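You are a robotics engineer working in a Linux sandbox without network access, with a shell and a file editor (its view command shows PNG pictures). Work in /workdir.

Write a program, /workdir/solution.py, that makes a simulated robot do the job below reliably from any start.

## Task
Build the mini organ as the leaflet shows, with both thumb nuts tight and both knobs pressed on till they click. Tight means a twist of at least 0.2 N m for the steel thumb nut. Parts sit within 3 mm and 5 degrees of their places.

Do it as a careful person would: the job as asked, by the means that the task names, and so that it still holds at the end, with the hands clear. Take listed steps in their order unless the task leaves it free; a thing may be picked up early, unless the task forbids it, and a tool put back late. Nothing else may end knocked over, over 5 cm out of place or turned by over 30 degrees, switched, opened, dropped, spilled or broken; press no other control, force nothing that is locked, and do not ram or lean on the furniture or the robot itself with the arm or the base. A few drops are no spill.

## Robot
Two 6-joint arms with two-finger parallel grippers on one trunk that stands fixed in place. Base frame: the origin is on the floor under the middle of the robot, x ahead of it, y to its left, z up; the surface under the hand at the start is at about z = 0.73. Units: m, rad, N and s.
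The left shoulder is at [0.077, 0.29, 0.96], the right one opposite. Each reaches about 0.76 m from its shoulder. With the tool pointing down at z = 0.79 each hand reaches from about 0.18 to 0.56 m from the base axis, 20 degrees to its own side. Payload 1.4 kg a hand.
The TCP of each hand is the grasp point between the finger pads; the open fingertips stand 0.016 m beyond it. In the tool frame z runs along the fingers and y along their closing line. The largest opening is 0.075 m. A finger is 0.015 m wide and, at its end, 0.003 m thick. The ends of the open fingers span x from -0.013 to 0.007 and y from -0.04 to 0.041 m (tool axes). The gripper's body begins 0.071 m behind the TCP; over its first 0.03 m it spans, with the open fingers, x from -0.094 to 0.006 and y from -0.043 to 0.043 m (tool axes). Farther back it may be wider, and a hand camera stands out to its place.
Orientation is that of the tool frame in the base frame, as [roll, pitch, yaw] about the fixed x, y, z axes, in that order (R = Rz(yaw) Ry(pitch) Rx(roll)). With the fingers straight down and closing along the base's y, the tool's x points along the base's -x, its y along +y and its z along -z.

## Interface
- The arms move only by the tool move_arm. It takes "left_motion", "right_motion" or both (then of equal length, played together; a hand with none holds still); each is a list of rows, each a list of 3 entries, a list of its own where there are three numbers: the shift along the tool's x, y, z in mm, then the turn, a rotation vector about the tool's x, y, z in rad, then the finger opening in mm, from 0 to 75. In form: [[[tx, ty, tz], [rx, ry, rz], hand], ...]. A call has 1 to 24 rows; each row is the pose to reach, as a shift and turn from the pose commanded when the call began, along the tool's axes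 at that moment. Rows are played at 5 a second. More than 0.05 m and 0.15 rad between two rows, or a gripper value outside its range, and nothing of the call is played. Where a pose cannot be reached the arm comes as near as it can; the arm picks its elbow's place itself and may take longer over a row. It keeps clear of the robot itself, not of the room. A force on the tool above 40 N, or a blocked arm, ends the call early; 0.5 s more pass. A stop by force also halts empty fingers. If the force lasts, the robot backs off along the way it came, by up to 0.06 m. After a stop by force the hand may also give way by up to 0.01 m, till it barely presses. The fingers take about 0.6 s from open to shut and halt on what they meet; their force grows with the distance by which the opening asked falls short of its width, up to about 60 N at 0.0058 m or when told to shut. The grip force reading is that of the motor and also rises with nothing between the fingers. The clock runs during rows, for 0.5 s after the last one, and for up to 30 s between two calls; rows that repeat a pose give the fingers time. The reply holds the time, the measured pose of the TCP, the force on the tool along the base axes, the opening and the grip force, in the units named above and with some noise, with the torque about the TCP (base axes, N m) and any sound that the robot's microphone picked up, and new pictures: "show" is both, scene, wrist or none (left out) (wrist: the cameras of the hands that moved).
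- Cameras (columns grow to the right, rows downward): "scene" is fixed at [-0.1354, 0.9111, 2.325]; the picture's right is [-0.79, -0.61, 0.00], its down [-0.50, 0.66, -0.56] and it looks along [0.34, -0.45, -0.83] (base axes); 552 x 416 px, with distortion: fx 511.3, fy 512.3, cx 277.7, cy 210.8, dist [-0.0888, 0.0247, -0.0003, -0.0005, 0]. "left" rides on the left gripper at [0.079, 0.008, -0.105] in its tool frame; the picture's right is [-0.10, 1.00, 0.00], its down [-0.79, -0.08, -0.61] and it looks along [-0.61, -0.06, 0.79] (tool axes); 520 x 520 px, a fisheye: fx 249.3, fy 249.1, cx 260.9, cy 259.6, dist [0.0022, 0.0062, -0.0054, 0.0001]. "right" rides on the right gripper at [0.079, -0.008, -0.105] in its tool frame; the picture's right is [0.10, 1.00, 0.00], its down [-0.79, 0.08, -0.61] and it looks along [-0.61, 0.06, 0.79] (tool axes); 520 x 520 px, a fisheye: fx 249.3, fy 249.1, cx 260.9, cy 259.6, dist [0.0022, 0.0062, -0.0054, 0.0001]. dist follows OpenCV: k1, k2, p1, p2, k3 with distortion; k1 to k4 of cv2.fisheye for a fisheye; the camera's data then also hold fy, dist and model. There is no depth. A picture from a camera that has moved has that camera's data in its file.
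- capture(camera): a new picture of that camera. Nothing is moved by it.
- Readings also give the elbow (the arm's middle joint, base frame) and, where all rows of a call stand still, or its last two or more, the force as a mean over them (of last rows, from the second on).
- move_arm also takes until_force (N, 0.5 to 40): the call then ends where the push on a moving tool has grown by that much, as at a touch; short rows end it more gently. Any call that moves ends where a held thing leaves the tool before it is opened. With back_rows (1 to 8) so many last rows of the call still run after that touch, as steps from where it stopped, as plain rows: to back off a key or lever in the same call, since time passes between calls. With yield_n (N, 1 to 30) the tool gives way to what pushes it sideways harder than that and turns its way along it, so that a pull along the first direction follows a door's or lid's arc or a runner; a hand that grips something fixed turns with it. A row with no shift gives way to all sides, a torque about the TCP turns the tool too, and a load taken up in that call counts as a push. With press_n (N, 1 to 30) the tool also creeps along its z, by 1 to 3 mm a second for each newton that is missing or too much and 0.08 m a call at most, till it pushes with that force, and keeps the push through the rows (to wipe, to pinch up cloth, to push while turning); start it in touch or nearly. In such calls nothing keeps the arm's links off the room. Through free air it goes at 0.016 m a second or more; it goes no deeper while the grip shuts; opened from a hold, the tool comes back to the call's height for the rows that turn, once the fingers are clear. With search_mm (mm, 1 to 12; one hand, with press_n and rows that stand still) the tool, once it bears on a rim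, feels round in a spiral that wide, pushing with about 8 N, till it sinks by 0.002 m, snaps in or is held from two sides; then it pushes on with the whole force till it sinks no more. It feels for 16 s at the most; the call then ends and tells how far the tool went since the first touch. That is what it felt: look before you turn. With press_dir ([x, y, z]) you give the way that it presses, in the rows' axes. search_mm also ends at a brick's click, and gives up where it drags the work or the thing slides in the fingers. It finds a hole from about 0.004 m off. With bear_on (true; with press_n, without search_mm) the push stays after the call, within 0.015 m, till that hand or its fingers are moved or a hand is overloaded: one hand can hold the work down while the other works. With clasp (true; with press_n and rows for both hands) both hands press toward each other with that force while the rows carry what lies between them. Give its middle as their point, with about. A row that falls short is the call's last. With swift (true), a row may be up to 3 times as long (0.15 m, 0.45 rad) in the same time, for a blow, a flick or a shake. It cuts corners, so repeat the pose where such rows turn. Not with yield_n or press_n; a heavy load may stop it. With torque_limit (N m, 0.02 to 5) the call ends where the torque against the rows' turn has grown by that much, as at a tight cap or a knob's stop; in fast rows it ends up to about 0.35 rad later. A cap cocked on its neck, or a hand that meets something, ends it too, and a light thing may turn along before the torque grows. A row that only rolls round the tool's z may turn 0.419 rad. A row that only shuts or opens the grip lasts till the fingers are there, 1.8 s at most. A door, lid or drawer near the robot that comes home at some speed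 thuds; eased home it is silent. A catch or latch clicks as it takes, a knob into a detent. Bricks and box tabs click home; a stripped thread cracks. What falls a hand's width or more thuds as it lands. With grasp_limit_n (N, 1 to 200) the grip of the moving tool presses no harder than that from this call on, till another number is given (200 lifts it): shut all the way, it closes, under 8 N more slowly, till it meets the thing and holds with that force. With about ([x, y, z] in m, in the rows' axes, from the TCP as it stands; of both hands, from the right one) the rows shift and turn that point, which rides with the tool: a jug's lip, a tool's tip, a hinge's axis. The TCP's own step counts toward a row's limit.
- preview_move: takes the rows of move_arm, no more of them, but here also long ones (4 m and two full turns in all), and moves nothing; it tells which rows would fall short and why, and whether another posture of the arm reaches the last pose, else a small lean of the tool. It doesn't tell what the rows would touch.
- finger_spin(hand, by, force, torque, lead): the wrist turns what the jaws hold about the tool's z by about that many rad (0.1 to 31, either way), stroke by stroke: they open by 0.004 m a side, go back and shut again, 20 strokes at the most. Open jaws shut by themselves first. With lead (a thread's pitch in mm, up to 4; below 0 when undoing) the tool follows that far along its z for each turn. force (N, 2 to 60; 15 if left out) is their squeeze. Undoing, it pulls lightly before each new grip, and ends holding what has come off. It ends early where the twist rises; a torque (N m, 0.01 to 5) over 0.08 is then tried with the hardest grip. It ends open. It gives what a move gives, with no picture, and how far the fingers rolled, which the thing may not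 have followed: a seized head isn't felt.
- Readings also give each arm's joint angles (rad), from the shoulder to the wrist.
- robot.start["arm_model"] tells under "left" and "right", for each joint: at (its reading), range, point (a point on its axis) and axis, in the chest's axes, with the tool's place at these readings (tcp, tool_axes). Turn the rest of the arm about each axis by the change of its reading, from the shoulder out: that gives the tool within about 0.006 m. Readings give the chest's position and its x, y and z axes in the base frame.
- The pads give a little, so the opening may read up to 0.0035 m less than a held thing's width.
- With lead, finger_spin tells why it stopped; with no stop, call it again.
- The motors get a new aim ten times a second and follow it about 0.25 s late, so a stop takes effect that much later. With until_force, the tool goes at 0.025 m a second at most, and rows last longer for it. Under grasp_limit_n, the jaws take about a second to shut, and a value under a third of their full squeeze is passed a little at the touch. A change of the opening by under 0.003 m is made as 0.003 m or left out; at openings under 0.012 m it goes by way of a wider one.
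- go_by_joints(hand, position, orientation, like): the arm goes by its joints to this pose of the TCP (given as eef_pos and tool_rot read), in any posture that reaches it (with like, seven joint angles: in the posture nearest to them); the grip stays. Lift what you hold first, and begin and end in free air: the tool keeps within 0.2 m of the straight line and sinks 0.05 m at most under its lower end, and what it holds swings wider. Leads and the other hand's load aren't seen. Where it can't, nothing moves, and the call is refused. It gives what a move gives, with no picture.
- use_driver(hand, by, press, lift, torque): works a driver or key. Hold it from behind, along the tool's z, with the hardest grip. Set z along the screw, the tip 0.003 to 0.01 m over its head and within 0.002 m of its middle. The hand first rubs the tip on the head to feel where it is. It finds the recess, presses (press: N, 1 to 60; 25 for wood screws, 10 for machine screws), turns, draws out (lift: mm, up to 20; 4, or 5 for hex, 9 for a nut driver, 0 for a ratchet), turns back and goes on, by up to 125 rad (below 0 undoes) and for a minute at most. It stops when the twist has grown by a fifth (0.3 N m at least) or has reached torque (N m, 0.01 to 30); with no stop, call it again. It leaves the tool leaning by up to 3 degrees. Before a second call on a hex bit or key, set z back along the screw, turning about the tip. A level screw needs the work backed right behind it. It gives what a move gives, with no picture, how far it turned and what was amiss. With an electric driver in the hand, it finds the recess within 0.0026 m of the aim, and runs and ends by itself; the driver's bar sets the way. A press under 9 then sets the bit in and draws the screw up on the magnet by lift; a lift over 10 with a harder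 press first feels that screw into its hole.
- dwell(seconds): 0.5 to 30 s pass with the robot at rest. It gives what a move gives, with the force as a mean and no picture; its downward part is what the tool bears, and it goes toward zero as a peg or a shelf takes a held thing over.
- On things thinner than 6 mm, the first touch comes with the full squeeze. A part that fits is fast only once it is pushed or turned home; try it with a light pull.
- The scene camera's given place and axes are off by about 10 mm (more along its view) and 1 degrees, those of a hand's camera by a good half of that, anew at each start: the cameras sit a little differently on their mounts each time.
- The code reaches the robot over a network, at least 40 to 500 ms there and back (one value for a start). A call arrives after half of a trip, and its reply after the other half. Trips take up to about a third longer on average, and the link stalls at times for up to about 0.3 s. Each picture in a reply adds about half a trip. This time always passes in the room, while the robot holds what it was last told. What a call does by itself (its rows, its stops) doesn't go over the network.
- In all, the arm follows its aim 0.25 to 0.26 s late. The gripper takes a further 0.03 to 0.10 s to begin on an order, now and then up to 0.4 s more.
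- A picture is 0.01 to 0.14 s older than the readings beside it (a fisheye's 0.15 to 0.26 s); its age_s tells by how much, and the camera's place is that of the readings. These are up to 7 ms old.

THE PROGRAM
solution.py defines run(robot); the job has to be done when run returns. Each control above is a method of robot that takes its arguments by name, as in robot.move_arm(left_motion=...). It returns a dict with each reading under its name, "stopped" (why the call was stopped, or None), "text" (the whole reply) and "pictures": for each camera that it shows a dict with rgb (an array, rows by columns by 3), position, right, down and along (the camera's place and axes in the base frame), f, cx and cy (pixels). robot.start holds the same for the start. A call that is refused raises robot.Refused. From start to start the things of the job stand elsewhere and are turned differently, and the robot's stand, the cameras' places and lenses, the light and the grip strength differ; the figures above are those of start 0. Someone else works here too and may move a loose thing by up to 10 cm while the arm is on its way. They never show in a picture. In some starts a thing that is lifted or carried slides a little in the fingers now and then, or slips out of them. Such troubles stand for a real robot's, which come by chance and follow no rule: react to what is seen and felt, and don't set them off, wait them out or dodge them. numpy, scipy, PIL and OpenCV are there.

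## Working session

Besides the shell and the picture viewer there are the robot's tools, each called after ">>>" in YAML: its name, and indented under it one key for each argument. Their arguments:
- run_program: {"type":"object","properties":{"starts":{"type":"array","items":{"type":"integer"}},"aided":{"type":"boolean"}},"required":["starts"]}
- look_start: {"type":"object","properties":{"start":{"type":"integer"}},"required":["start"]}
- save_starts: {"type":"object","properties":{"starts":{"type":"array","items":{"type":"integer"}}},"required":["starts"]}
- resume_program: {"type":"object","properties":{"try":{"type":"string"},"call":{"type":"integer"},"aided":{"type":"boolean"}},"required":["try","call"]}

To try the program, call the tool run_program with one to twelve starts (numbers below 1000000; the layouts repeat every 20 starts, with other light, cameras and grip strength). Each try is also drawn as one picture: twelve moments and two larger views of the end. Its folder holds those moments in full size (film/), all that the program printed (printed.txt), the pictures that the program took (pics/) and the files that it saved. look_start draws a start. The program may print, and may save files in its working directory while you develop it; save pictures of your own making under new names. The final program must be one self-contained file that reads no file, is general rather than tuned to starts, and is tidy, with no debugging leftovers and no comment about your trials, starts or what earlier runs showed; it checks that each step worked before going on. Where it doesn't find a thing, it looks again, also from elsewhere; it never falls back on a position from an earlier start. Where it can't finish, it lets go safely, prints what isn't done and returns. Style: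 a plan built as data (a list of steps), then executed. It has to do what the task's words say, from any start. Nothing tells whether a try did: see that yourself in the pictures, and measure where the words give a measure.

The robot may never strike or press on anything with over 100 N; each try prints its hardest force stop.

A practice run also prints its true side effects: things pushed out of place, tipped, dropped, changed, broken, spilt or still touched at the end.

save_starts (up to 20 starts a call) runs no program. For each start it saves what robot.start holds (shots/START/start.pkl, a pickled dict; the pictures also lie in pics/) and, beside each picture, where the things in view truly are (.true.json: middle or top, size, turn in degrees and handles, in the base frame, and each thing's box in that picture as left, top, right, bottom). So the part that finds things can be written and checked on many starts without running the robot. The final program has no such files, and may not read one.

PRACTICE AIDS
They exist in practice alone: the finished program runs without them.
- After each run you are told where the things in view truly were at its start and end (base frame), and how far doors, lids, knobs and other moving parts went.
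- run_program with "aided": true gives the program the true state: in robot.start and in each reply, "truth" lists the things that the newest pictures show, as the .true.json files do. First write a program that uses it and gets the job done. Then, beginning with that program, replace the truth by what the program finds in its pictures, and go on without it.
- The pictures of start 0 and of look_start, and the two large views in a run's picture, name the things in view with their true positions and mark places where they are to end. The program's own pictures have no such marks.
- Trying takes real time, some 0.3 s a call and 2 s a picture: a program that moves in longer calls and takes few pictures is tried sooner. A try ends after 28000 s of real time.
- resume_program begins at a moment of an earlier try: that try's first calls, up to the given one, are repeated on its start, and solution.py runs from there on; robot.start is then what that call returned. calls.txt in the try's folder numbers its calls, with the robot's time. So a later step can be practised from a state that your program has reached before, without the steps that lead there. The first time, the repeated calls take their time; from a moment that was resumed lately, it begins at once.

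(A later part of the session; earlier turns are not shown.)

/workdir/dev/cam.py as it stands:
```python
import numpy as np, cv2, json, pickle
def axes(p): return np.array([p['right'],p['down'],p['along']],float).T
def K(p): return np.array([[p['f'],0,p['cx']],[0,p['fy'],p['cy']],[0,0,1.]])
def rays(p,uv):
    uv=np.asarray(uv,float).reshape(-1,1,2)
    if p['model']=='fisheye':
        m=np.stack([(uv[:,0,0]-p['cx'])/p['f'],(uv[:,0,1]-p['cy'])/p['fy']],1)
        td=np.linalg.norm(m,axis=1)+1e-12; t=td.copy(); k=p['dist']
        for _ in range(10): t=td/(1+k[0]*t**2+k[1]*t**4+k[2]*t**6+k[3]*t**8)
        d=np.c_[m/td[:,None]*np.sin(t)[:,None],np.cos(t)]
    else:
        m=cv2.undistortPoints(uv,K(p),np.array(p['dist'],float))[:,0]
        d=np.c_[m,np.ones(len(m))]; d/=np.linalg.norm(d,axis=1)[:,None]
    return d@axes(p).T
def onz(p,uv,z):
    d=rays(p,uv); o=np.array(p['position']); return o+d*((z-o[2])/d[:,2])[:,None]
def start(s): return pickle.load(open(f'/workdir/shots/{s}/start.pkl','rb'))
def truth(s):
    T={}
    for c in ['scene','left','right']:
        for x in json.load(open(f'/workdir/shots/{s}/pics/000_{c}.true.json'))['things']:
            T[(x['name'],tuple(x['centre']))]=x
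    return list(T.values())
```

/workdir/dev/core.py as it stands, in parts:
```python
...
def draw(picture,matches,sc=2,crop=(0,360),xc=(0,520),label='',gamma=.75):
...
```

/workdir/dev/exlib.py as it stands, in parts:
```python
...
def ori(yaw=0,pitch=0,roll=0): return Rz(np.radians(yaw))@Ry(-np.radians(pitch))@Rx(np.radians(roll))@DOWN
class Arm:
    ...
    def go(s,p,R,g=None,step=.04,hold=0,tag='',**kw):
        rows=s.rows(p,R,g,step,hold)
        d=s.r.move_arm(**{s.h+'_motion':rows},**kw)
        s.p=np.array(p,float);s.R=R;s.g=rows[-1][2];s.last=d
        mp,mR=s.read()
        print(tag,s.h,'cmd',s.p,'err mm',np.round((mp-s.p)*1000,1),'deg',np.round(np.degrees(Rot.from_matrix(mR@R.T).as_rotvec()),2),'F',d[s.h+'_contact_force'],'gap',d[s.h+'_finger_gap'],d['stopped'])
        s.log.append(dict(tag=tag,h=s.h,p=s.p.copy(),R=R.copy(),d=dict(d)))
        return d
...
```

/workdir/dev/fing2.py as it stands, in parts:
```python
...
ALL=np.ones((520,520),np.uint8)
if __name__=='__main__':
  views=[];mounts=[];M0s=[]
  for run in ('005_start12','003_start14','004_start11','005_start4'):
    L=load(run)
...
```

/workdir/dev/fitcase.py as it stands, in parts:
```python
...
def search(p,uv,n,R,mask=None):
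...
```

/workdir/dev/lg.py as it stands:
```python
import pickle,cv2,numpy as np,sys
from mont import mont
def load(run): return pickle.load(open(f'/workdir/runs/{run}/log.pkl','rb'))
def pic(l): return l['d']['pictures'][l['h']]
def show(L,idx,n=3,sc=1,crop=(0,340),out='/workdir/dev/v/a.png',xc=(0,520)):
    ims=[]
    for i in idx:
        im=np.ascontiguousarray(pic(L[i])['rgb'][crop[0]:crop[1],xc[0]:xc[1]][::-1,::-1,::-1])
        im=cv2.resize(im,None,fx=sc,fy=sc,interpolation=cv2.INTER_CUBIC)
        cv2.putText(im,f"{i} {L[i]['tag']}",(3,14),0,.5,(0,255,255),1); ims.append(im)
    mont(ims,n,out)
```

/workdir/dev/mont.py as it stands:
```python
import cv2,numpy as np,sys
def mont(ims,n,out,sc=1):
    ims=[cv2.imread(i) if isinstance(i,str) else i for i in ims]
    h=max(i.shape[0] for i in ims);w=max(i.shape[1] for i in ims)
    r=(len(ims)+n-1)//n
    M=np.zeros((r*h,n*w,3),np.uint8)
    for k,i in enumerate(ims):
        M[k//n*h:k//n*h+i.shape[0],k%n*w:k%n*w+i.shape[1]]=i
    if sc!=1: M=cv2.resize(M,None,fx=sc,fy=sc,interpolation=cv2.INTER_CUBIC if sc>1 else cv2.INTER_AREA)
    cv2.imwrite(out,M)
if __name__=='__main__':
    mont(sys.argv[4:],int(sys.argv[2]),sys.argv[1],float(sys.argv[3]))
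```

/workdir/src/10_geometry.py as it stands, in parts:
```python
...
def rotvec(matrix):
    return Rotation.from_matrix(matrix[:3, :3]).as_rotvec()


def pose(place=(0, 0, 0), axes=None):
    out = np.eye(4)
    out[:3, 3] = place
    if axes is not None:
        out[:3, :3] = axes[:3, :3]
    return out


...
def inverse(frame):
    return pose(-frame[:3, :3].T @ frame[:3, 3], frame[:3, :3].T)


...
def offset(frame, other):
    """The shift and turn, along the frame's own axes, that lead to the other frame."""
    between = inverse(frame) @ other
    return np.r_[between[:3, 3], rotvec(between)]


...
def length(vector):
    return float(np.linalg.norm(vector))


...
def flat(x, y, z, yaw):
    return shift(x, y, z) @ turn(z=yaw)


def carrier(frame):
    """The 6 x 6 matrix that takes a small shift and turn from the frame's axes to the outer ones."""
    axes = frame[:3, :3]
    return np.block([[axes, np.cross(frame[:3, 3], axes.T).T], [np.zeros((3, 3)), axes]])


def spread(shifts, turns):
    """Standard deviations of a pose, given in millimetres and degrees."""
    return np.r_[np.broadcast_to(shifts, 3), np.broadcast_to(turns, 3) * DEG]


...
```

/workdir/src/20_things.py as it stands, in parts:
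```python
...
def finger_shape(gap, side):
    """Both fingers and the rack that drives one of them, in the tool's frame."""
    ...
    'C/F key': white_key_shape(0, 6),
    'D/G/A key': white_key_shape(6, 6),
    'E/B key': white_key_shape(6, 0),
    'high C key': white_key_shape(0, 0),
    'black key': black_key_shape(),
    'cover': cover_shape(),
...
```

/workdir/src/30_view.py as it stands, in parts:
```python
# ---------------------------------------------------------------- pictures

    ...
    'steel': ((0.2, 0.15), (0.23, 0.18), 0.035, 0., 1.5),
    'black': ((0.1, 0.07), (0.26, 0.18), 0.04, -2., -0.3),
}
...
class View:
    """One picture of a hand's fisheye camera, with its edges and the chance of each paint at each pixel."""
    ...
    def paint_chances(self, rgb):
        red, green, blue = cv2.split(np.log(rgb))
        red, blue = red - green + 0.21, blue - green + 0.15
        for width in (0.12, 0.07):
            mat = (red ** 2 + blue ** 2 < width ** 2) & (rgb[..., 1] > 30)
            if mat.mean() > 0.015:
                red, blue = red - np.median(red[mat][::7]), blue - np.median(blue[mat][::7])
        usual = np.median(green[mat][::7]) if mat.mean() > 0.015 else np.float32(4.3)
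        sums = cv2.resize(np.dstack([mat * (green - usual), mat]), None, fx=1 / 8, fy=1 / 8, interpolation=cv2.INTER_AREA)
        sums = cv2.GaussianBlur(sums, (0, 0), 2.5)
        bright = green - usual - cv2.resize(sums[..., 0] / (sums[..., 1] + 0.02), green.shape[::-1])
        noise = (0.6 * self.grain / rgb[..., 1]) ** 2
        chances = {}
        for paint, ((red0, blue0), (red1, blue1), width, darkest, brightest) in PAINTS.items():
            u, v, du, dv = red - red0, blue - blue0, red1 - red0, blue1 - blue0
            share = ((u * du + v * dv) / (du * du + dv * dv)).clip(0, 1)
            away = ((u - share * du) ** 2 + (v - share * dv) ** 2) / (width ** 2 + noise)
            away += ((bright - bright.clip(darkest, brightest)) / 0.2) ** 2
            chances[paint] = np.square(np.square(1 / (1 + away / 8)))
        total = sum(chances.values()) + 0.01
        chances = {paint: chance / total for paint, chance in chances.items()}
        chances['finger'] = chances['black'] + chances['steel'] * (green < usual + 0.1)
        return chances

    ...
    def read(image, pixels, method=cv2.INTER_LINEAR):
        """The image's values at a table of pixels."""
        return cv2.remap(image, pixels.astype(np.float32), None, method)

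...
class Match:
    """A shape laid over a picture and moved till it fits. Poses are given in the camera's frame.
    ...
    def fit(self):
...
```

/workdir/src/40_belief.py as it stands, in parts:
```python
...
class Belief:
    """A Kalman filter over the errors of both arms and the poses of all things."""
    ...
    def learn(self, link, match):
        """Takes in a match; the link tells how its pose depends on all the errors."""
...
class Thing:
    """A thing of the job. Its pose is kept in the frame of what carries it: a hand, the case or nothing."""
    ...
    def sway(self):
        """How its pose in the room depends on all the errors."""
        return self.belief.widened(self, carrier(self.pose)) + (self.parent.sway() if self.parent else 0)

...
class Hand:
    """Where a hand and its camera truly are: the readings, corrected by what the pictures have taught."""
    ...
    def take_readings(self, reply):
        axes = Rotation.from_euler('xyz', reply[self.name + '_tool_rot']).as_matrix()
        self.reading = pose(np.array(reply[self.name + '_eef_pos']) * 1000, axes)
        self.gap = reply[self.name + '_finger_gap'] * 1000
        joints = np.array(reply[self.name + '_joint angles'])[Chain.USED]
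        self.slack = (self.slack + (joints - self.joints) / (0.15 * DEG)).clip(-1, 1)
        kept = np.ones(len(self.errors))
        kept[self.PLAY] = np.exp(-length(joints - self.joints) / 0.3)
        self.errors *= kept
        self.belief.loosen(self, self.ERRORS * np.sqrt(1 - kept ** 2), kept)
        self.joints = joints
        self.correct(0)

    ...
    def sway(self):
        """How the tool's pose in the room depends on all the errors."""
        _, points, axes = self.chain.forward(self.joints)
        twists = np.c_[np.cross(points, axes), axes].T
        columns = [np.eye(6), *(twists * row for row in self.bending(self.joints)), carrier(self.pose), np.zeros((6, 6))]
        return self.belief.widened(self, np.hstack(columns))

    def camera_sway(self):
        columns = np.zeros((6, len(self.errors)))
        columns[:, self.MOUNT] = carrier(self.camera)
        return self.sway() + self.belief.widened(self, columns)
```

View /workdir/dev/v/a.png

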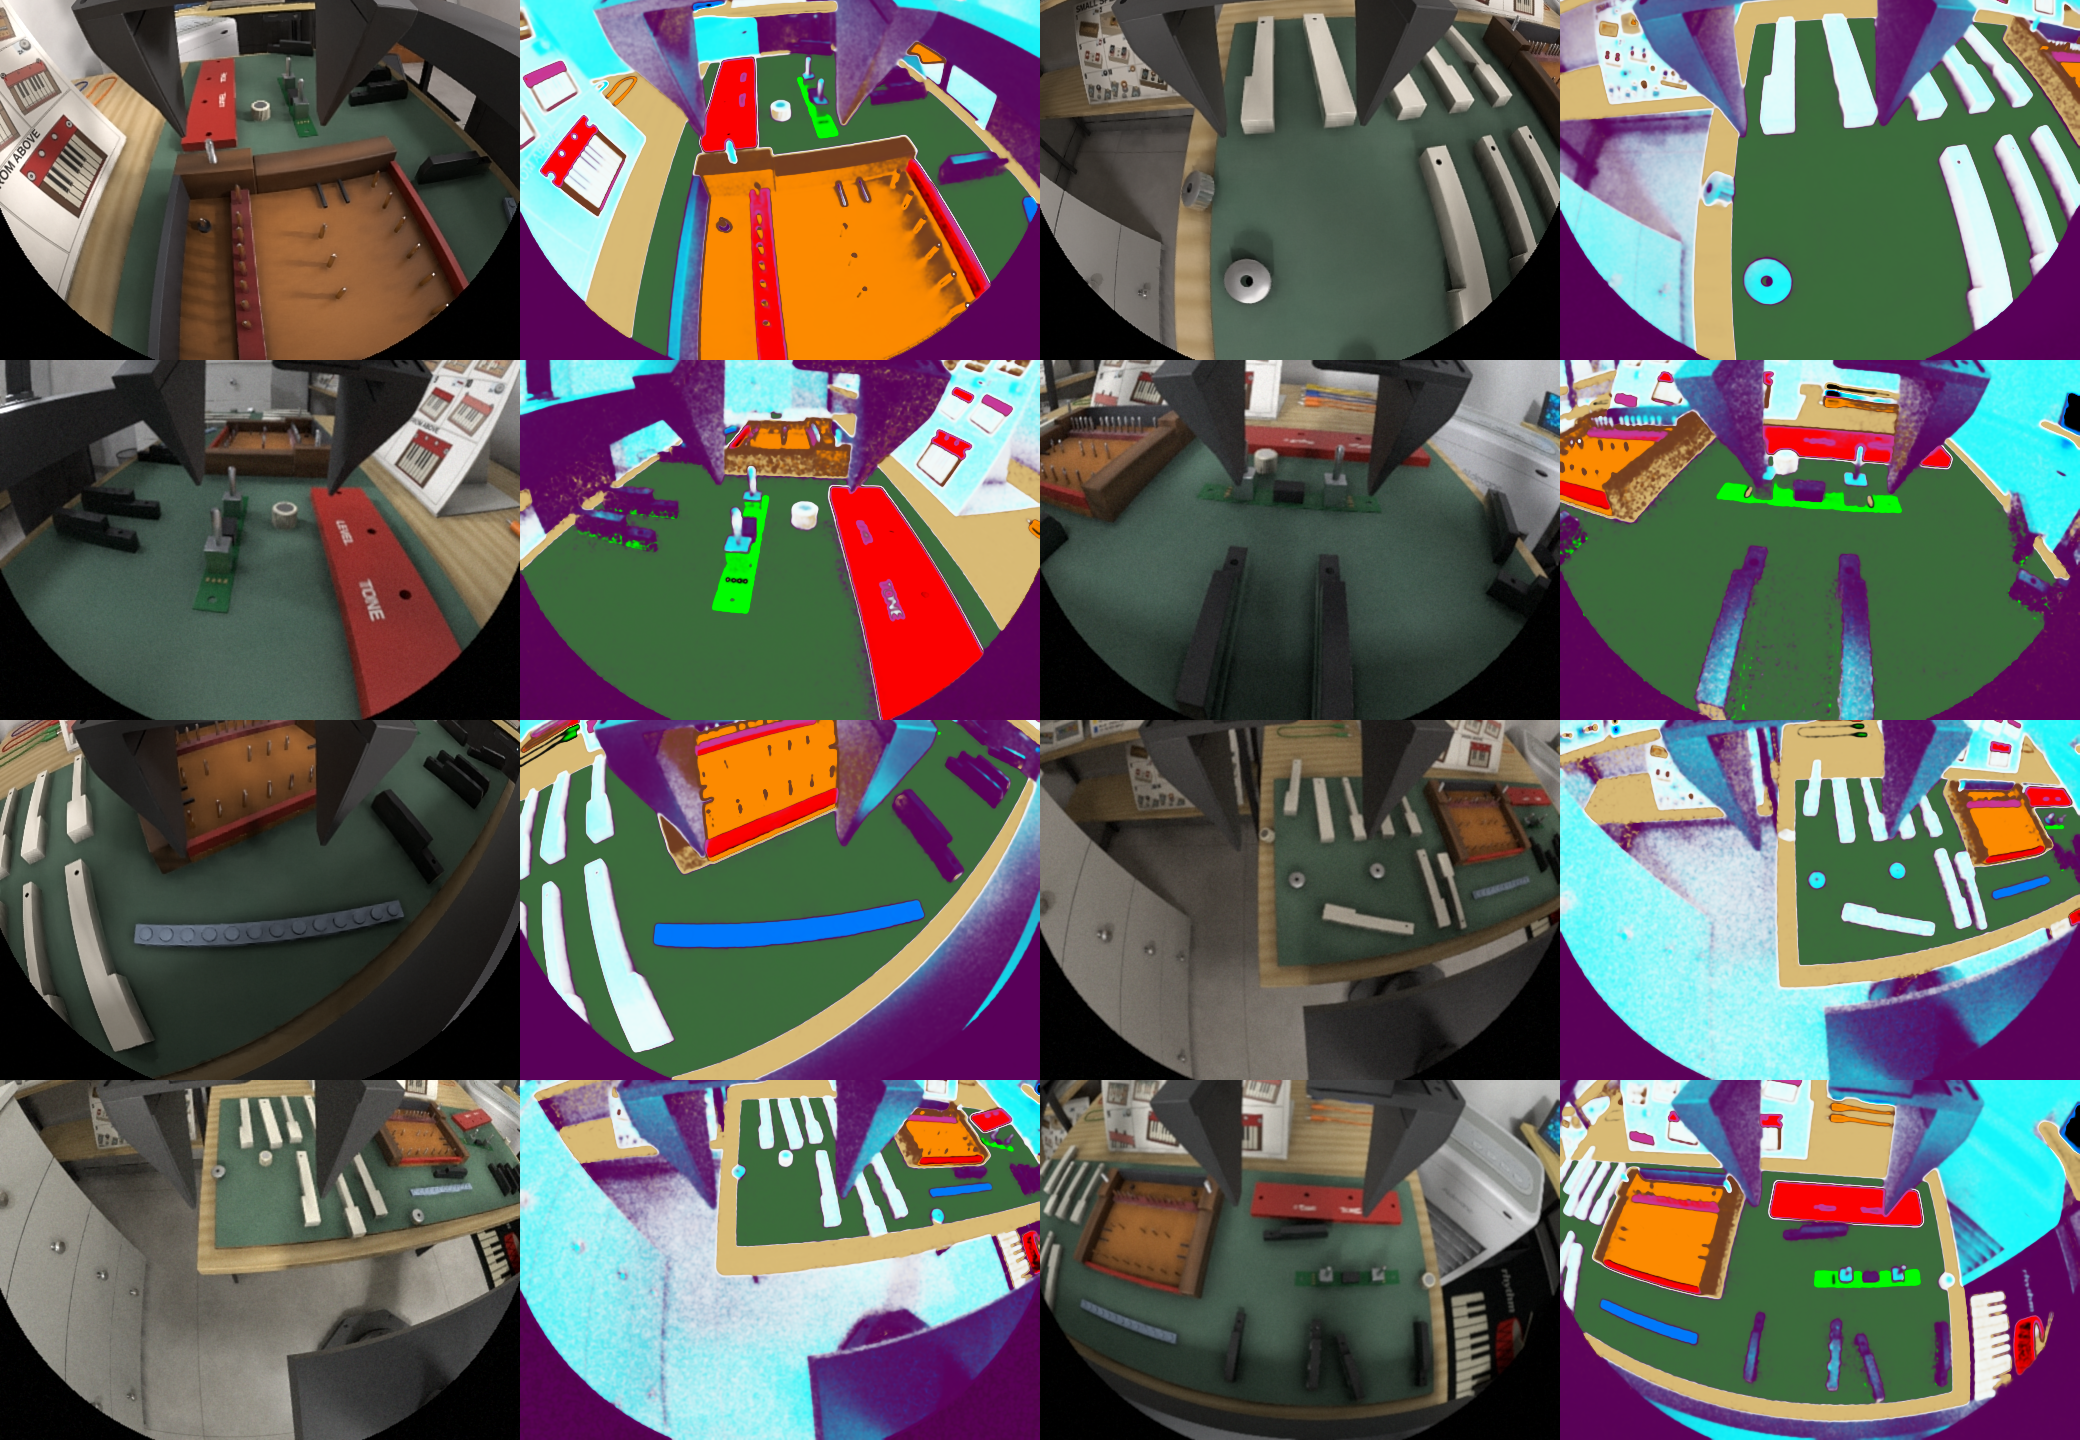

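```bash
cd /workdir && python - <<'E'
p='/workdir/src/30_view.py';s=open(p).read()
s=s.replace("""        chances['finger'] = chances['black'] + chances['steel'] * (green < usual + 0.1)
""","""        chances['finger'] = (chances['black'] + chances['steel'] + chances['white']) * (green < usual + 0.15)
        chances['black'] += chances['steel'] * (bright < 0.25) + chances['mat'] * (-2 * bright - 0.3).clip(0, 0.6)
        chances['felt'] += chances['red']
        chances['brown'] += (chances['orange'] + chances['table']) / 2
""").replace("0.04, -2., -0.3)","0.04, -2., -0.1)")
open(p,'w').write(s)
E
cat > dev/t1.py <<'E'
from core import *
KN={'mini organ case':'case','loose white key':'high C key','loose black key':'black key','contact strip':'strip','encoder circuit board':'board'}
WH=['C/F key','D/G/A key','E/B key','high C key']
def truepose(t): return flat(t['centre'][0]*1000,t['centre'][1]*1000,738,(t['yaw']+90)*DEG)
def replay(run,s,extra=(),skip=(),verbose=True):
    L=load(run);st=cam.start(s);B=Belief();H={h:Hand(B,st,h) for h in('left','right')}
    things=[Thing(B,KN[t['name']],truepose(t),spread((1,1,.3),(.3,.3,.7))) for t in cam.truth(s) if t['name'] in KN]
    for k,f in extra: things.append(Thing(B,k,f,spread((5,5,.3),(.3,.3,4))))
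    out=[]
    for h,hand in H.items():
        ps=[pic(l) for l in L if l['h']==h and l['d'].get('pictures')]
        for p in ps[-8:]:
            v=View(p);link=carrier(inverse(hand.pose))@(hand.sway()-hand.camera_sway())
            m=Match(v,finger_shape(75,hand.side),inverse(hand.mount),link@B.doubt@link.T,[]).fit()
            if verbose: print('fingers',h,'%.2f %.2f %.2f %.1f'%(m.edges,m.paint,m.clear,m.surprise),m.pose[:3,3],rotvec(m.pose@hand.given_mount)/DEG)
        B.learn(link,m)
    for i,l in enumerate(L):
        hand=H[l['h']]
        if l['h']+'_eef_pos' in l['d']: hand.take_readings(l['d'])
        if not l['d'].get('pictures') or i in skip: continue
        t0=time.time();v=View(pic(l));ms=[];txt='';before=hand.pose;fs=finger_shape(75,hand.side)
        for t in things:
            back=inverse(hand.camera);covers=[(fs,inverse(hand.mount))]+[(o.shape,back@o.pose) for o in things if o is not t]
            link=carrier(inverse(t.pose))@(t.sway()-hand.camera_sway())
            ks=WH if t.kind in WH and getattr(t,'near',1e9)>220 else [t.kind]
            rs=[Match(v,SHAPES[k],back@t.pose,link@B.doubt@link.T,covers).fit() for k in ks]
            j=np.argmax([m.edges+m.paint+m.clear for m in rs]);m=rs[j]
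            if not m.visible: continue
            if m.shown>.8 and length(m.eye)<getattr(t,'near',1e9): t.near=length(m.eye);t.kind=ks[j]
            good=m.edges>.4 and m.paint>.5
            if length(m.eye)<230 or t.kind=='case': txt+=' %s%s %d/%d/%d s%.0f'%('' if good else '!',t.kind[:3],100*m.edges,100*m.paint,100*m.clear,m.surprise)
            if good: B.learn(link,m)
            m.thing=t;m.good=good;ms.append(m)
        e=offset(before,hand.pose)
        if verbose: print(i,l['h'][0],'%.1fs'%(time.time()-t0),'d %.1f %.2f'%(length(e[:3]),length(e[3:])/DEG),txt)
        out.append((i,pic(l),v,hand.camera,ms))
    for h in H.values():
        e=h.errors.reshape(-1,6)/np.array([[1,1,1,DEG,DEG,DEG]]+[[DEG]*6]*5+[[1,1,1,DEG,DEG,DEG]]*2);print(h.name,e.round(2).tolist())
    return out,things
if __name__=='__main__':
    out,things=replay('005_start4',4)
    mont([draw(p,ms,1.3,label=str(i)) for i,p,v,c,ms in out[::5]],3,'v/a.png')
E
cd dev && python t1.py
```

```text
fingers left 0.59 0.85 0.76 1.6 [  0.52  -3.3  126.64] [-0.03  0.02 -0.3 ]
fingers left 0.62 0.96 0.85 2.4 [  0.16  -2.52 124.97] [-0.17  0.43 -0.72]
fingers left 0.59 0.95 0.81 2.3 [  0.35  -2.48 124.95] [-0.22  0.42 -0.53]
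fingers left 0.60 0.90 0.93 2.0 [  0.59  -2.82 125.82] [-0.07 -0.41 -0.35]
fingers left 0.67 0.93 0.87 2.2 [  0.3   -2.58 125.15] [-0.16  0.12 -0.58]
fingers left 0.56 0.94 0.82 2.1 [  0.45  -2.52 125.1 ] [-0.22  0.05 -0.48]
fingers left 0.56 0.92 0.84 2.0 [  0.66  -2.97 125.9 ] [ 0.21 -0.54 -0.3 ]
fingers left 0.63 0.94 0.92 2.2 [  0.63  -2.64 125.51] [-0.34 -0.45 -0.32]
fingers right 0.65 0.88 0.86 2.8 [  1.65   0.04 122.3 ] [ 0.3  -0.36 -0.08]
fingers right 0.61 0.91 0.93 2.8 [  1.39   0.46 121.79] [-0.19  0.13 -0.39]
fingers right 0.57 0.91 0.80 3.0 [  1.78   0.56 121.54] [-0.19 -0.44 -0.06]
fingers right 0.55 0.91 0.93 2.9 [  1.62   0.53 121.57] [-0.18 -0.22 -0.16]
fingers right 0.62 0.92 0.94 2.9 [  1.52   0.62 121.45] [ 0.19  0.21 -0.07]
fingers right 0.52 0.86 0.87 3.0 [  1.77   0.58 121.29] [-0.   -0.32 -0.13]
fingers right 0.52 0.90 0.56 2.9 [  1.62   0.26 121.96] [ 0.45 -0.19 -0.04]
fingers right 0.59 0.93 0.81 3.0 [  1.7    0.27 121.96] [ 0.2  -0.5  -0.02]
0 l 0.5s d 3.0 2.67  hig 88/81/87 s2
1 l 0.5s d 2.4 1.86  cas 71/75/98 s4
2 l 0.4s d 3.9 0.26  cas 73/77/99 s2
3 l 0.4s d 1.0 0.59  cas 78/78/99 s2
4 l 0.4s d 2.4 0.55  cas 76/84/99 s2
5 l 0.4s d 2.6 0.72  cas 65/69/99 s1
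6 l 0.3s d 2.2 0.25  cas 67/77/99 s2
7 l 0.3s d 1.3 0.62  cas 69/80/94 s2
8 l 0.3s d 1.2 0.16  cas 72/80/94 s1 str 95/96/99 s1
9 l 0.4s d 0.9 0.20  cas 59/74/96 s1
10 l 0.3s d 0.8 0.20  cas 61/75/93 s1
11 l 0.3s d 1.6 0.19  cas 59/66/87 s1
12 l 0.2s d 0.9 0.31  cas 70/84/97 s2
13 l 0.3s d 0.7 0.17  cas 70/80/97 s1
15 r 0.5s d 3.1 1.42  cas 69/84/97 s1 !bla 32/80/61 s1
16 r 0.5s d 3.2 0.33  cas 60/77/92 s1
17 r 0.3s d 1.5 0.36  cas 68/79/99 s1
18 r 0.5s d 0.8 0.49  cas 70/79/96 s1 str 89/95/99 s4
19 r 0.5s d 0.8 0.22  cas 68/79/98 s1
20 r 0.5s d 1.7 0.13  cas 65/79/98 s1
21 r 0.3s d 1.9 0.35  cas 65/76/94 s2 bla 59/84/63 s3
22 r 0.2s d 0.8 0.15  cas 75/85/99 s1
23 r 0.4s d 0.8 0.37  cas 51/71/97 s1
24 r 0.3s d 1.1 0.18  cas 69/83/92 s1
25 r 0.3s d 1.1 0.32  cas 73/79/99 s1
26 r 0.3s d 1.0 0.25  cas 69/80/97 s1
27 r 0.5s d 1.0 0.25  cas 53/71/95 s1
28 r 0.4s d 1.7 0.25  cas 72/72/98 s1
left [[1.69, -0.34, -0.82, -0.05, -0.56, -0.1], [0.19, -0.52, -0.45, -1.61, 0.34, -0.87], [0.0, -0.39, -0.54, -0.14, 0.1, -0.0], [-0.03, 0.02, -0.09, -0.09, 0.03, -0.03], [-0.14, 0.04, 0.06, -0.01, 0.01, -0.04], [-0.0, -0.0, 0.0, -0.0, -0.0, -0.0], [0.9, 0.57, -0.68, 0.04, -0.51, 0.07], [-1.34, 1.19, 6.23, 0.02, 0.39, 0.33]]
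right [[1.84, -1.08, 1.86, 0.01, -0.35, 0.09], [0.03, 0.34, -0.8, -0.01, 0.12, 1.0], [0.0, -0.33, 0.01, -0.29, -0.29, -0.0], [0.02, -0.04, 0.15, -0.01, -0.1, -0.03], [-0.12, -0.02, 0.04, 0.03, -0.05, 0.06], [-0.0, -0.0, -0.0, 0.0, -0.0, -0.0], [-0.05, 0.25, -0.44, 0.19, -0.23, 0.01], [-2.61, -2.43, 9.04, -0.44, 0.27, 0.06]]
```

View /workdir/dev/v/a.png

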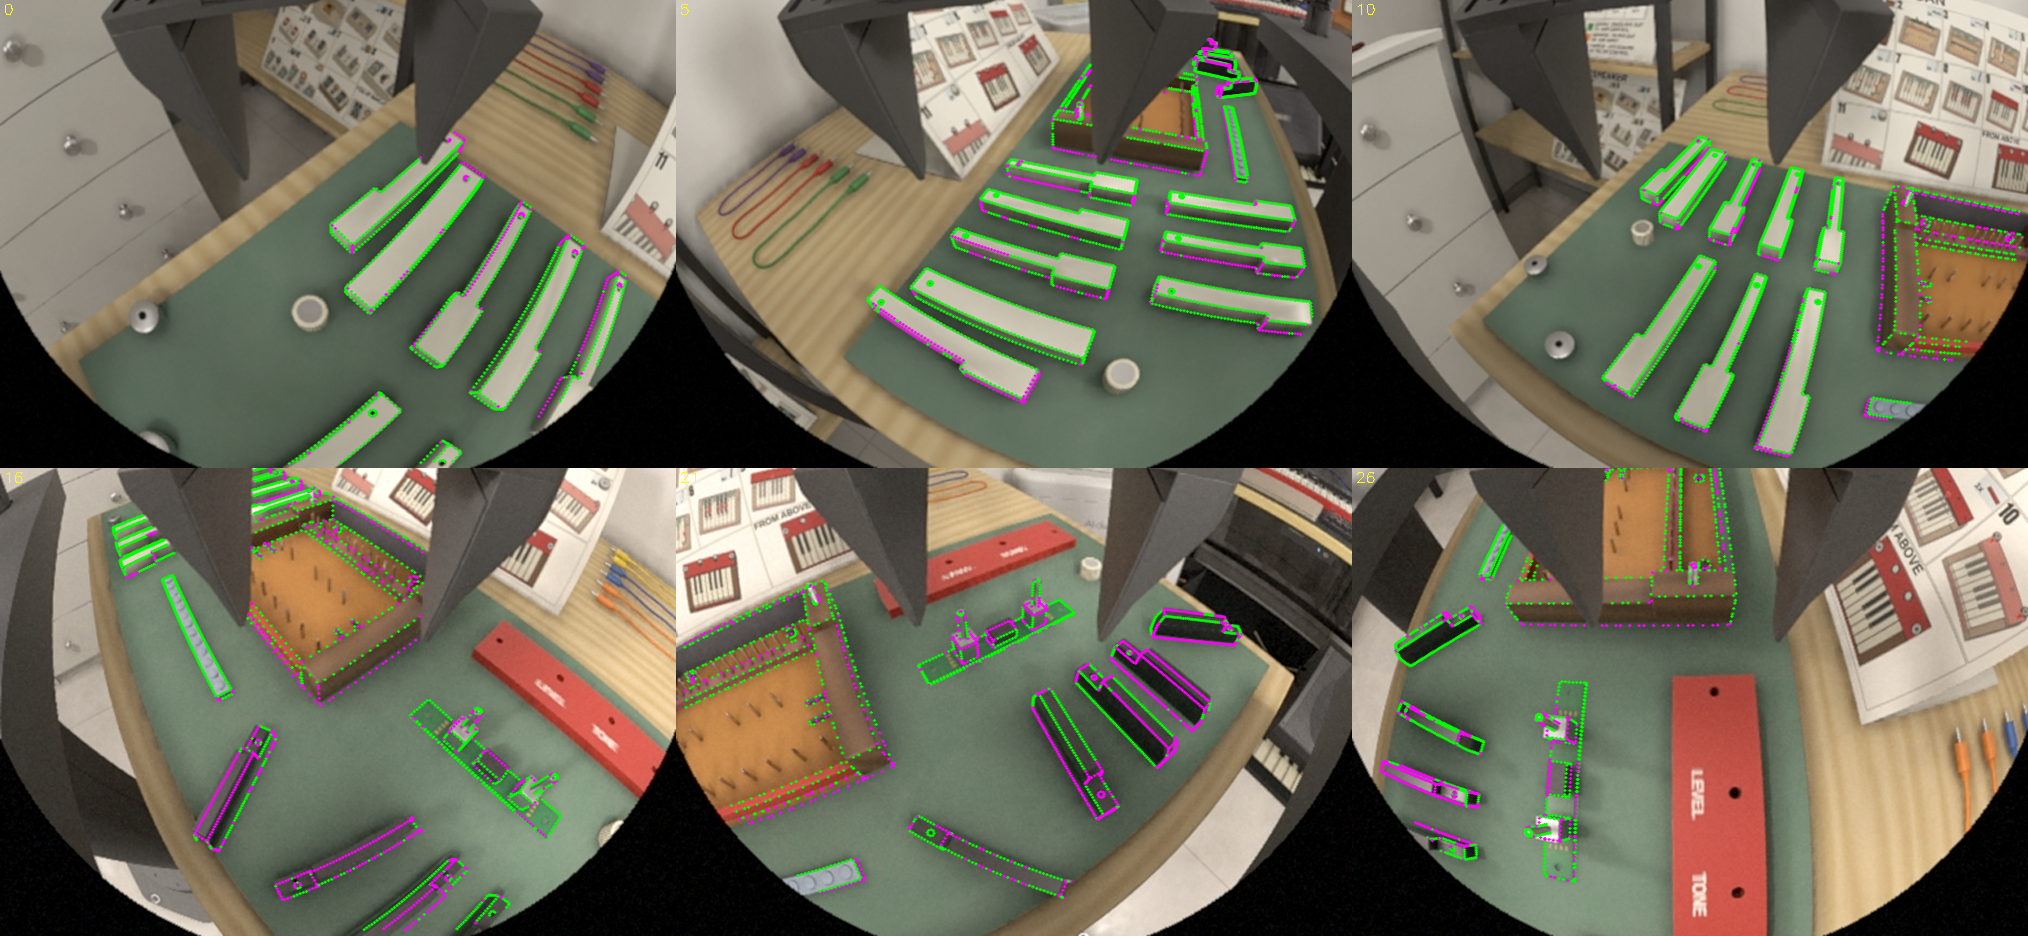

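```bash
cd /workdir/dev && python - <<'E'
from core import *
ims=[cv2.resize(cam.start(s)['pictures']['scene']['rgb'][...,::-1],None,fx=1.15,fy=1.15) for s in (3,5,9,13,16,19)]
mont(ims,3,'v/a.png')
L=load('006_start18');show(L,[2,len(L)-2,len(L)-1],3,1.3,(0,420),out='v/b.png')
for run,i in (('004_start11',59),('004_start11',44),('005_start4',21),('005_start4',3)):
    im=pic(load(run)[i])['rgb'].astype(np.float32);b=cv2.GaussianBlur(im,(0,0),2);r=cv2.GaussianBlur(im,(0,0),.7)-b;g=cv2.morphologyEx(b,cv2.MORPH_GRADIENT,np.ones((7,7))).max(2)
    for lo,hi in((15,35),(35,60),(60,100),(100,200)):
        m=(g<6)&(b[...,1]>lo)&(b[...,1]<hi);print(run,i,lo,m.sum(),r[m].std(0),np.corrcoef(r[m].T)[0,1:])
E
```

```text
004_start11 59 15 832 [1.79 1.91 1.88] [0.93 0.92]
004_start11 59 35 12853 [1.16 1.17 1.18] [0.81 0.81]
004_start11 59 60 37626 [1.13 1.15 1.14] [0.8  0.81]
004_start11 59 100 24379 [1.15 1.15 1.15] [0.81 0.81]
004_start11 44 15 3020 [0.61 0.58 0.6 ] [0.9  0.86]
004_start11 44 35 13068 [0.64 0.63 0.62] [0.92 0.92]
004_start11 44 60 48901 [0.54 0.55 0.54] [0.89 0.89]
004_start11 44 100 15000 [0.79 0.84 0.85] [0.95 0.94]
005_start4 21 15 3691 [1.1  1.11 1.07] [0.89 0.88]
005_start4 21 35 8104 [0.91 0.89 0.89] [0.84 0.84]
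005_start4 21 60 25603 [0.92 0.92 0.91] [0.84 0.84]
005_start4 21 100 11342 [1.   0.99 0.99] [0.86 0.85]
005_start4 3 15 5304 [0.64 0.63 0.61] [0.92 0.91]
005_start4 3 35 11306 [0.51 0.52 0.52] [0.88 0.87]
005_start4 3 60 10419 [0.53 0.49 0.44] [0.86 0.8 ]
005_start4 3 100 33542 [0.61 0.64 0.64] [0.91 0.91]
```

View /workdir/dev/v/a.png

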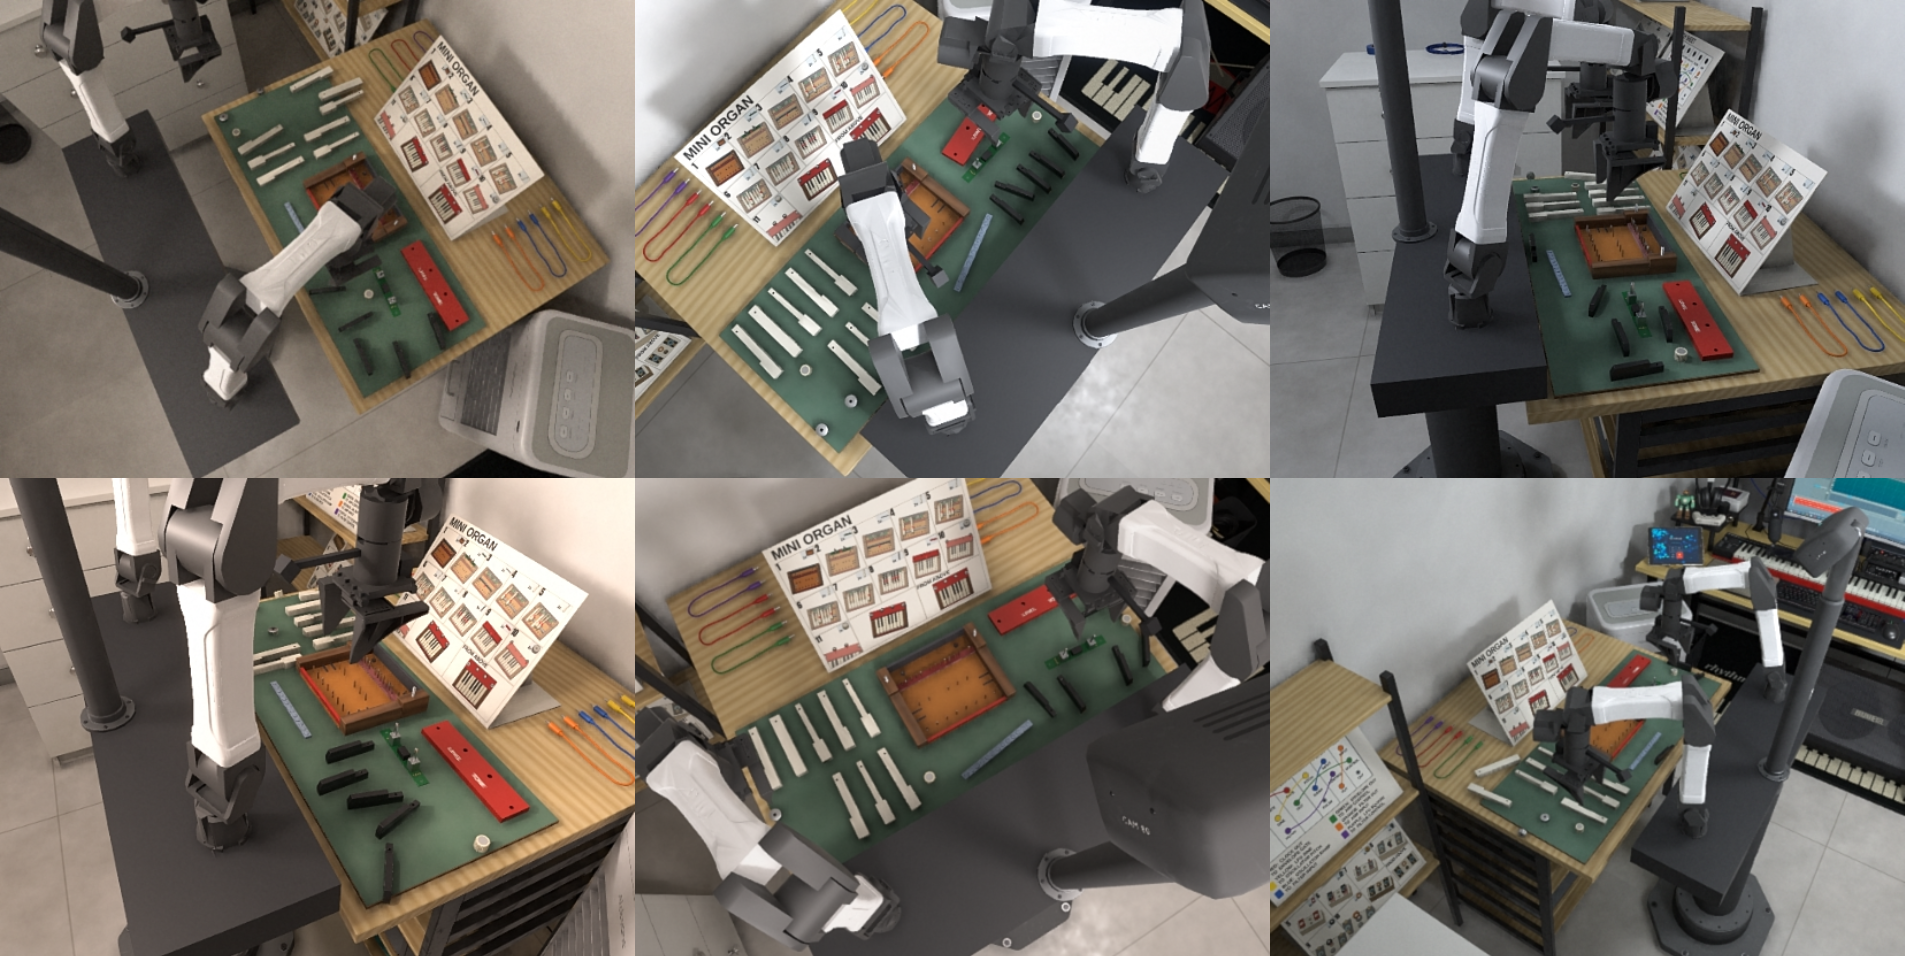

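View /workdir/dev/v/b.png

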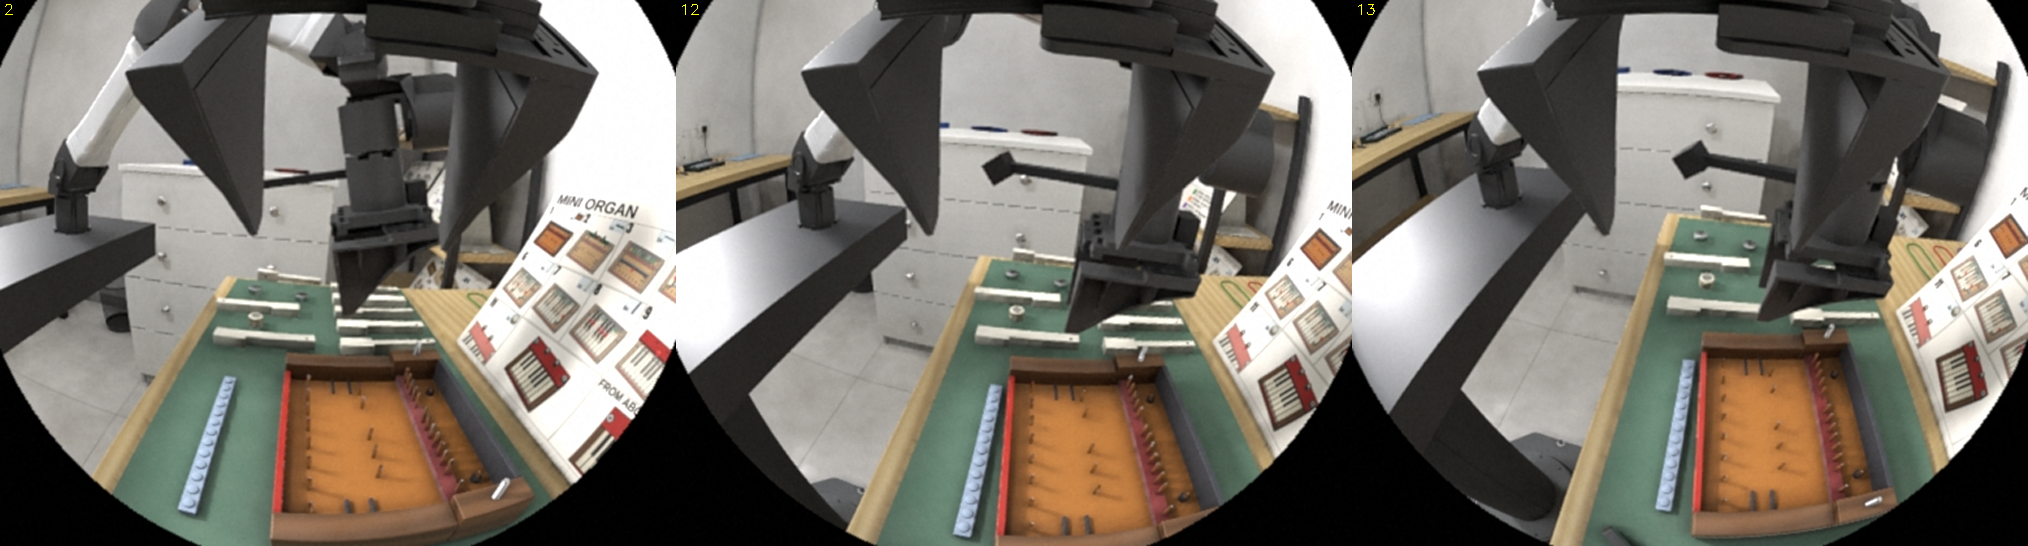

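```bash
cd /workdir && cat dev/exlib.py > solution.py && cat >> solution.py <<'E'
def run(robot):
    log=[];L=Arm(robot,'left',log);out=[]
    L.go([0.38,0.25,0.88],ori(0,0),step=.02)
    for y in (0.3,0.05):
      for yaw,pitch,g in ((0,0,40),(0,20,40),(0,35,40),(-45,0,40),(-90,0,40),(-90,0,75),(-90,0,10),(-90,20,40),(-112,0,40),(70,0,40),(-170,0,40)):
        for z in (0.758,0.80,0.86):
            R=ori(yaw,pitch)
            rows=[[(L.R.T@(np.array([x,y,z])-L.p)*1000).tolist(),Rot.from_matrix(L.R.T@R).as_rotvec().tolist(),g] for x in 0.36-0.01*np.arange(24)]
            d=robot.preview_move(left_motion=rows);out.append((y,yaw,pitch,g,z,d['text']))
    pickle.dump(out,open('prev.pkl','wb'))
    print(out[0]);print(d)
E
```

```text
(no output)
```

>>> run_program:
  starts: [11]

```text
start 11: the program ran to its end; ended at 19 s after 67 calls; force stops 0; side effects: none; picture: runs/007_start11/film.png
truly, at the start (base frame, m): mini organ case middle [0.385, 0.123, 0.769], turned -90.0 degrees; loose white key middle [0.435, 0.36, 0.746], turned -91.0 degrees; loose white key middle [0.259, 0.36, 0.746], turned -90.0 degrees; loose white key middle [0.435, 0.528, 0.746], turned -92.0 degrees; loose white key middle [0.259, 0.304, 0.746], turned -88.0 degrees; loose white key middle [0.435, 0.415, 0.746], turned -88.0 degrees; loose white key middle [0.435, 0.304, 0.746], turned -89.0 degrees; loose white key middle [0.259, 0.416, 0.746], turned -92.0 degrees; loose white key middle [0.435, 0.472, 0.746], turned -90.0 degrees; loose black key middle [0.222, 0.051, 0.751], turned 80.0 degrees; loose black key middle [0.236, -0.1, 0.751], turned -89.0 degrees; loose black key middle [0.236, -0.148, 0.751], turned -91.0 degrees; loose black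 key middle [0.227, -0.29, 0.751], turned -46.0 degrees; loose black key middle [0.32, -0.302, 0.751], turned -118.0 degrees; contact strip middle [0.219, 0.19, 0.742], turned -115.0 degrees; encoder circuit board middle [0.353, -0.122, 0.763], turned -90.0 degrees
truly, at the end (base frame, m): mini organ case middle [0.385, 0.123, 0.769], turned -90.0 degrees; loose white key middle [0.435, 0.36, 0.746], turned -91.0 degrees; loose white key middle [0.259, 0.36, 0.746], turned -90.0 degrees; loose white key middle [0.435, 0.528, 0.746], turned -92.0 degrees; loose white key middle [0.259, 0.304, 0.746], turned -88.0 degrees; loose white key middle [0.435, 0.415, 0.746], turned -88.0 degrees; loose white key middle [0.435, 0.304, 0.746], turned -89.0 degrees; loose white key middle [0.259, 0.416, 0.746], turned -92.0 degrees; loose white key middle [0.435, 0.472, 0.746], turned -90.0 degrees; loose black key middle [0.222, 0.051, 0.751], turned 80.0 degrees; loose black key middle [0.236, -0.1, 0.751], turned -89.0 degrees; loose black key middle [0.236, -0.148, 0.751], turned -91.0 degrees; loose black key middle [0.227, -0.29, 0.751], turned -46.0 degrees; loose black key middle [0.32, -0.302, 0.751], turned -118.0 degrees; contact strip middle [0.219, 0.19, 0.742], turned -115.0 degrees; encoder circuit board middle [0.353, -0.122, 0.763], turned -90.0 degrees
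 left cmd [0.38 0.25 0.88] err mm [ 0.  -0.8  1.8] deg [-0.09 -0.    0.26] F [1.6, -1.0, 0.5] gap 0.075 None
(0.3, 0, 0, 40, 0.758, "left hand would fall short: row 17, 18, 19, 20, 21, 22, 23, 24 (row 17: the arm would meet the robot's body; short by 0.006 m and 0.0 rad; no clear posture reaches the last pose from here)")
{'stopped': None, 'text': 'left hand would fall short: row 1, 2, 3, 4, 5, 6, 7, 8, 9, 10, 11, 12, 13, 14, 15, 16, 17, 18, 19, 20, 21, 22, 23, 24 (row 1: the arm would meet the other arm; short by 0.049 m and 0.716 rad; no clear posture reaches the last pose from here)', 'left hand would fall short': 'row 1, 2, 3, 4, 5, 6, 7, 8, 9, 10, 11, 12, 13, 14, 15, 16, 17, 18, 19, 20, 21, 22, 23, 24 (row 1: the arm would meet the other arm; short by 0.049 m and 0.716 rad; no clear posture reaches the last pose from here)', 'pictures': {}}
```

```bash
cd /workdir/dev && python - <<'E'
import pickle,re
o=pickle.load(open('../runs/007_start11/prev.pkl','rb'))
for k,(y,yaw,p,g,z,t) in enumerate(o):
    m=re.search(r'\(row (\d+): ([^;]*);',t)
    if k%3==0: print('\n',y,yaw,p,g,end=': ')
    print('z%.2f x=%s %s |'%(z,370-10*int(m[1]),m[2][-12:]) if m else 'ok |',end=' ')
from core import *
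# plate edges from pictures: front top edge and front bottom edge
L=load('006_start18');print()
for i in (2,12,13): print(pic(L[i])['position'])
E
python - <<'E'
import sys; sys.path.insert(0,'/workdir/dev')
from core import *
L=load('006_start18')
# pixel (in the shown, rotated 1.3x picture) -> ray; lines along y: intersect in x-z
def ray(i,x,y):
    p=pic(L[i]);d=cam.rays(p,[(519-x/1.3,419-y/1.3)])[0];return np.array(p['position'])[[0,2]]*1000,d[[0,2]]
def meet(rs):
    A=[[d[1],-d[0]] for o,d in rs];b=[d[1]*o[0]-d[0]*o[1] for o,d in rs];return np.linalg.lstsq(np.array(A),np.array(b),rcond=None)[0]
print('top',meet([ray(2,154,226),ray(12,900-676,208),ray(13,40,375),ray(12,40,340)]),'bottom',meet([ray(2,154,256),ray(12,900-676,243),ray(13,70,400),ray(12,72,388)]))
E
```

```text
 0.3 0 0 40: z0.76 x=200 robot's body | z0.80 x=210 robot's body | z0.86 x=220 robot's body | 
 0.3 0 20 40: z0.76 x=290 robot's body | z0.80 x=230 robot's body | z0.86 x=260 robot's body | 
 0.3 0 35 40: z0.76 x=310 robot's body | z0.80 x=310 robot's body | z0.86 x=260 robot's body | 
 0.3 -45 0 40: z0.76 x=210 robot's body | z0.80 x=210 robot's body | z0.86 x=190 robot's body | 
 0.3 -90 0 40: z0.76 x=220 robot's body | z0.80 x=220 robot's body | z0.86 x=200 robot's body | 
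 0.3 -90 0 75: z0.76 x=220 robot's body | z0.80 x=220 robot's body | z0.86 x=200 robot's body | 
 0.3 -90 0 10: z0.76 x=220 robot's body | z0.80 x=220 robot's body | z0.86 x=200 robot's body | 
 0.3 -90 20 40: z0.76 x=220 robot's body | z0.80 x=220 robot's body | z0.86 x=200 robot's body | 
 0.3 -112 0 40: z0.76 x=250 robot's body | z0.80 x=250 robot's body | z0.86 x=200 robot's body | 
 0.3 70 0 40: z0.76 x=220 robot's body | z0.80 x=220 robot's body | z0.86 x=200 robot's body | 
 0.3 -170 0 40: z0.76 x=360 he shoulder) | z0.80 x=360 he shoulder) | z0.86 x=360 he shoulder) | 
 0.05 0 0 40: z0.76 x=160 robot's body | z0.80 x=310 he other arm | z0.86 x=330 he other arm | 
 0.05 0 20 40: z0.76 x=290 robot's body | z0.80 x=290 he other arm | z0.86 x=360 he other arm | 
 0.05 0 35 40: z0.76 x=310 robot's body | z0.80 x=340 he other arm | z0.86 x=360 he other arm | 
 0.05 -45 0 40: z0.76 x=310 he other arm | z0.80 x=360 he other arm | z0.86 x=360 he other arm | 
 0.05 -90 0 40: z0.76 x=360 he other arm | z0.80 x=360 he other arm | z0.86 x=360 he other arm | 
 0.05 -90 0 75: z0.76 x=360 he other arm | z0.80 x=360 he other arm | z0.86 x=360 he other arm | 
 0.05 -90 0 10: z0.76 x=360 he other arm | z0.80 x=360 he other arm | z0.86 x=360 he other arm | 
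 0.05 -90 20 40: z0.76 x=220 robot's body | z0.80 x=260 he other arm | z0.86 x=330 he other arm | 
 0.05 -112 0 40: z0.76 x=360 he other arm | z0.80 x=360 he other arm | z0.86 x=360 he other arm | 
 0.05 70 0 40: z0.76 x=220 he shoulder) | z0.80 x=220 he shoulder) | z0.86 x=220 he shoulder) | 
 0.05 -170 0 40: z0.76 x=360 he shoulder) | z0.80 x=360 he other arm | z0.86 x=360 he other arm | 
[ 0.45 -0.15  0.99]
[ 0.41 -0.11  1.04]
[ 0.39 -0.07  1.09]
top [ 67.64 799.08] bottom [ 42.94 693.19]
```

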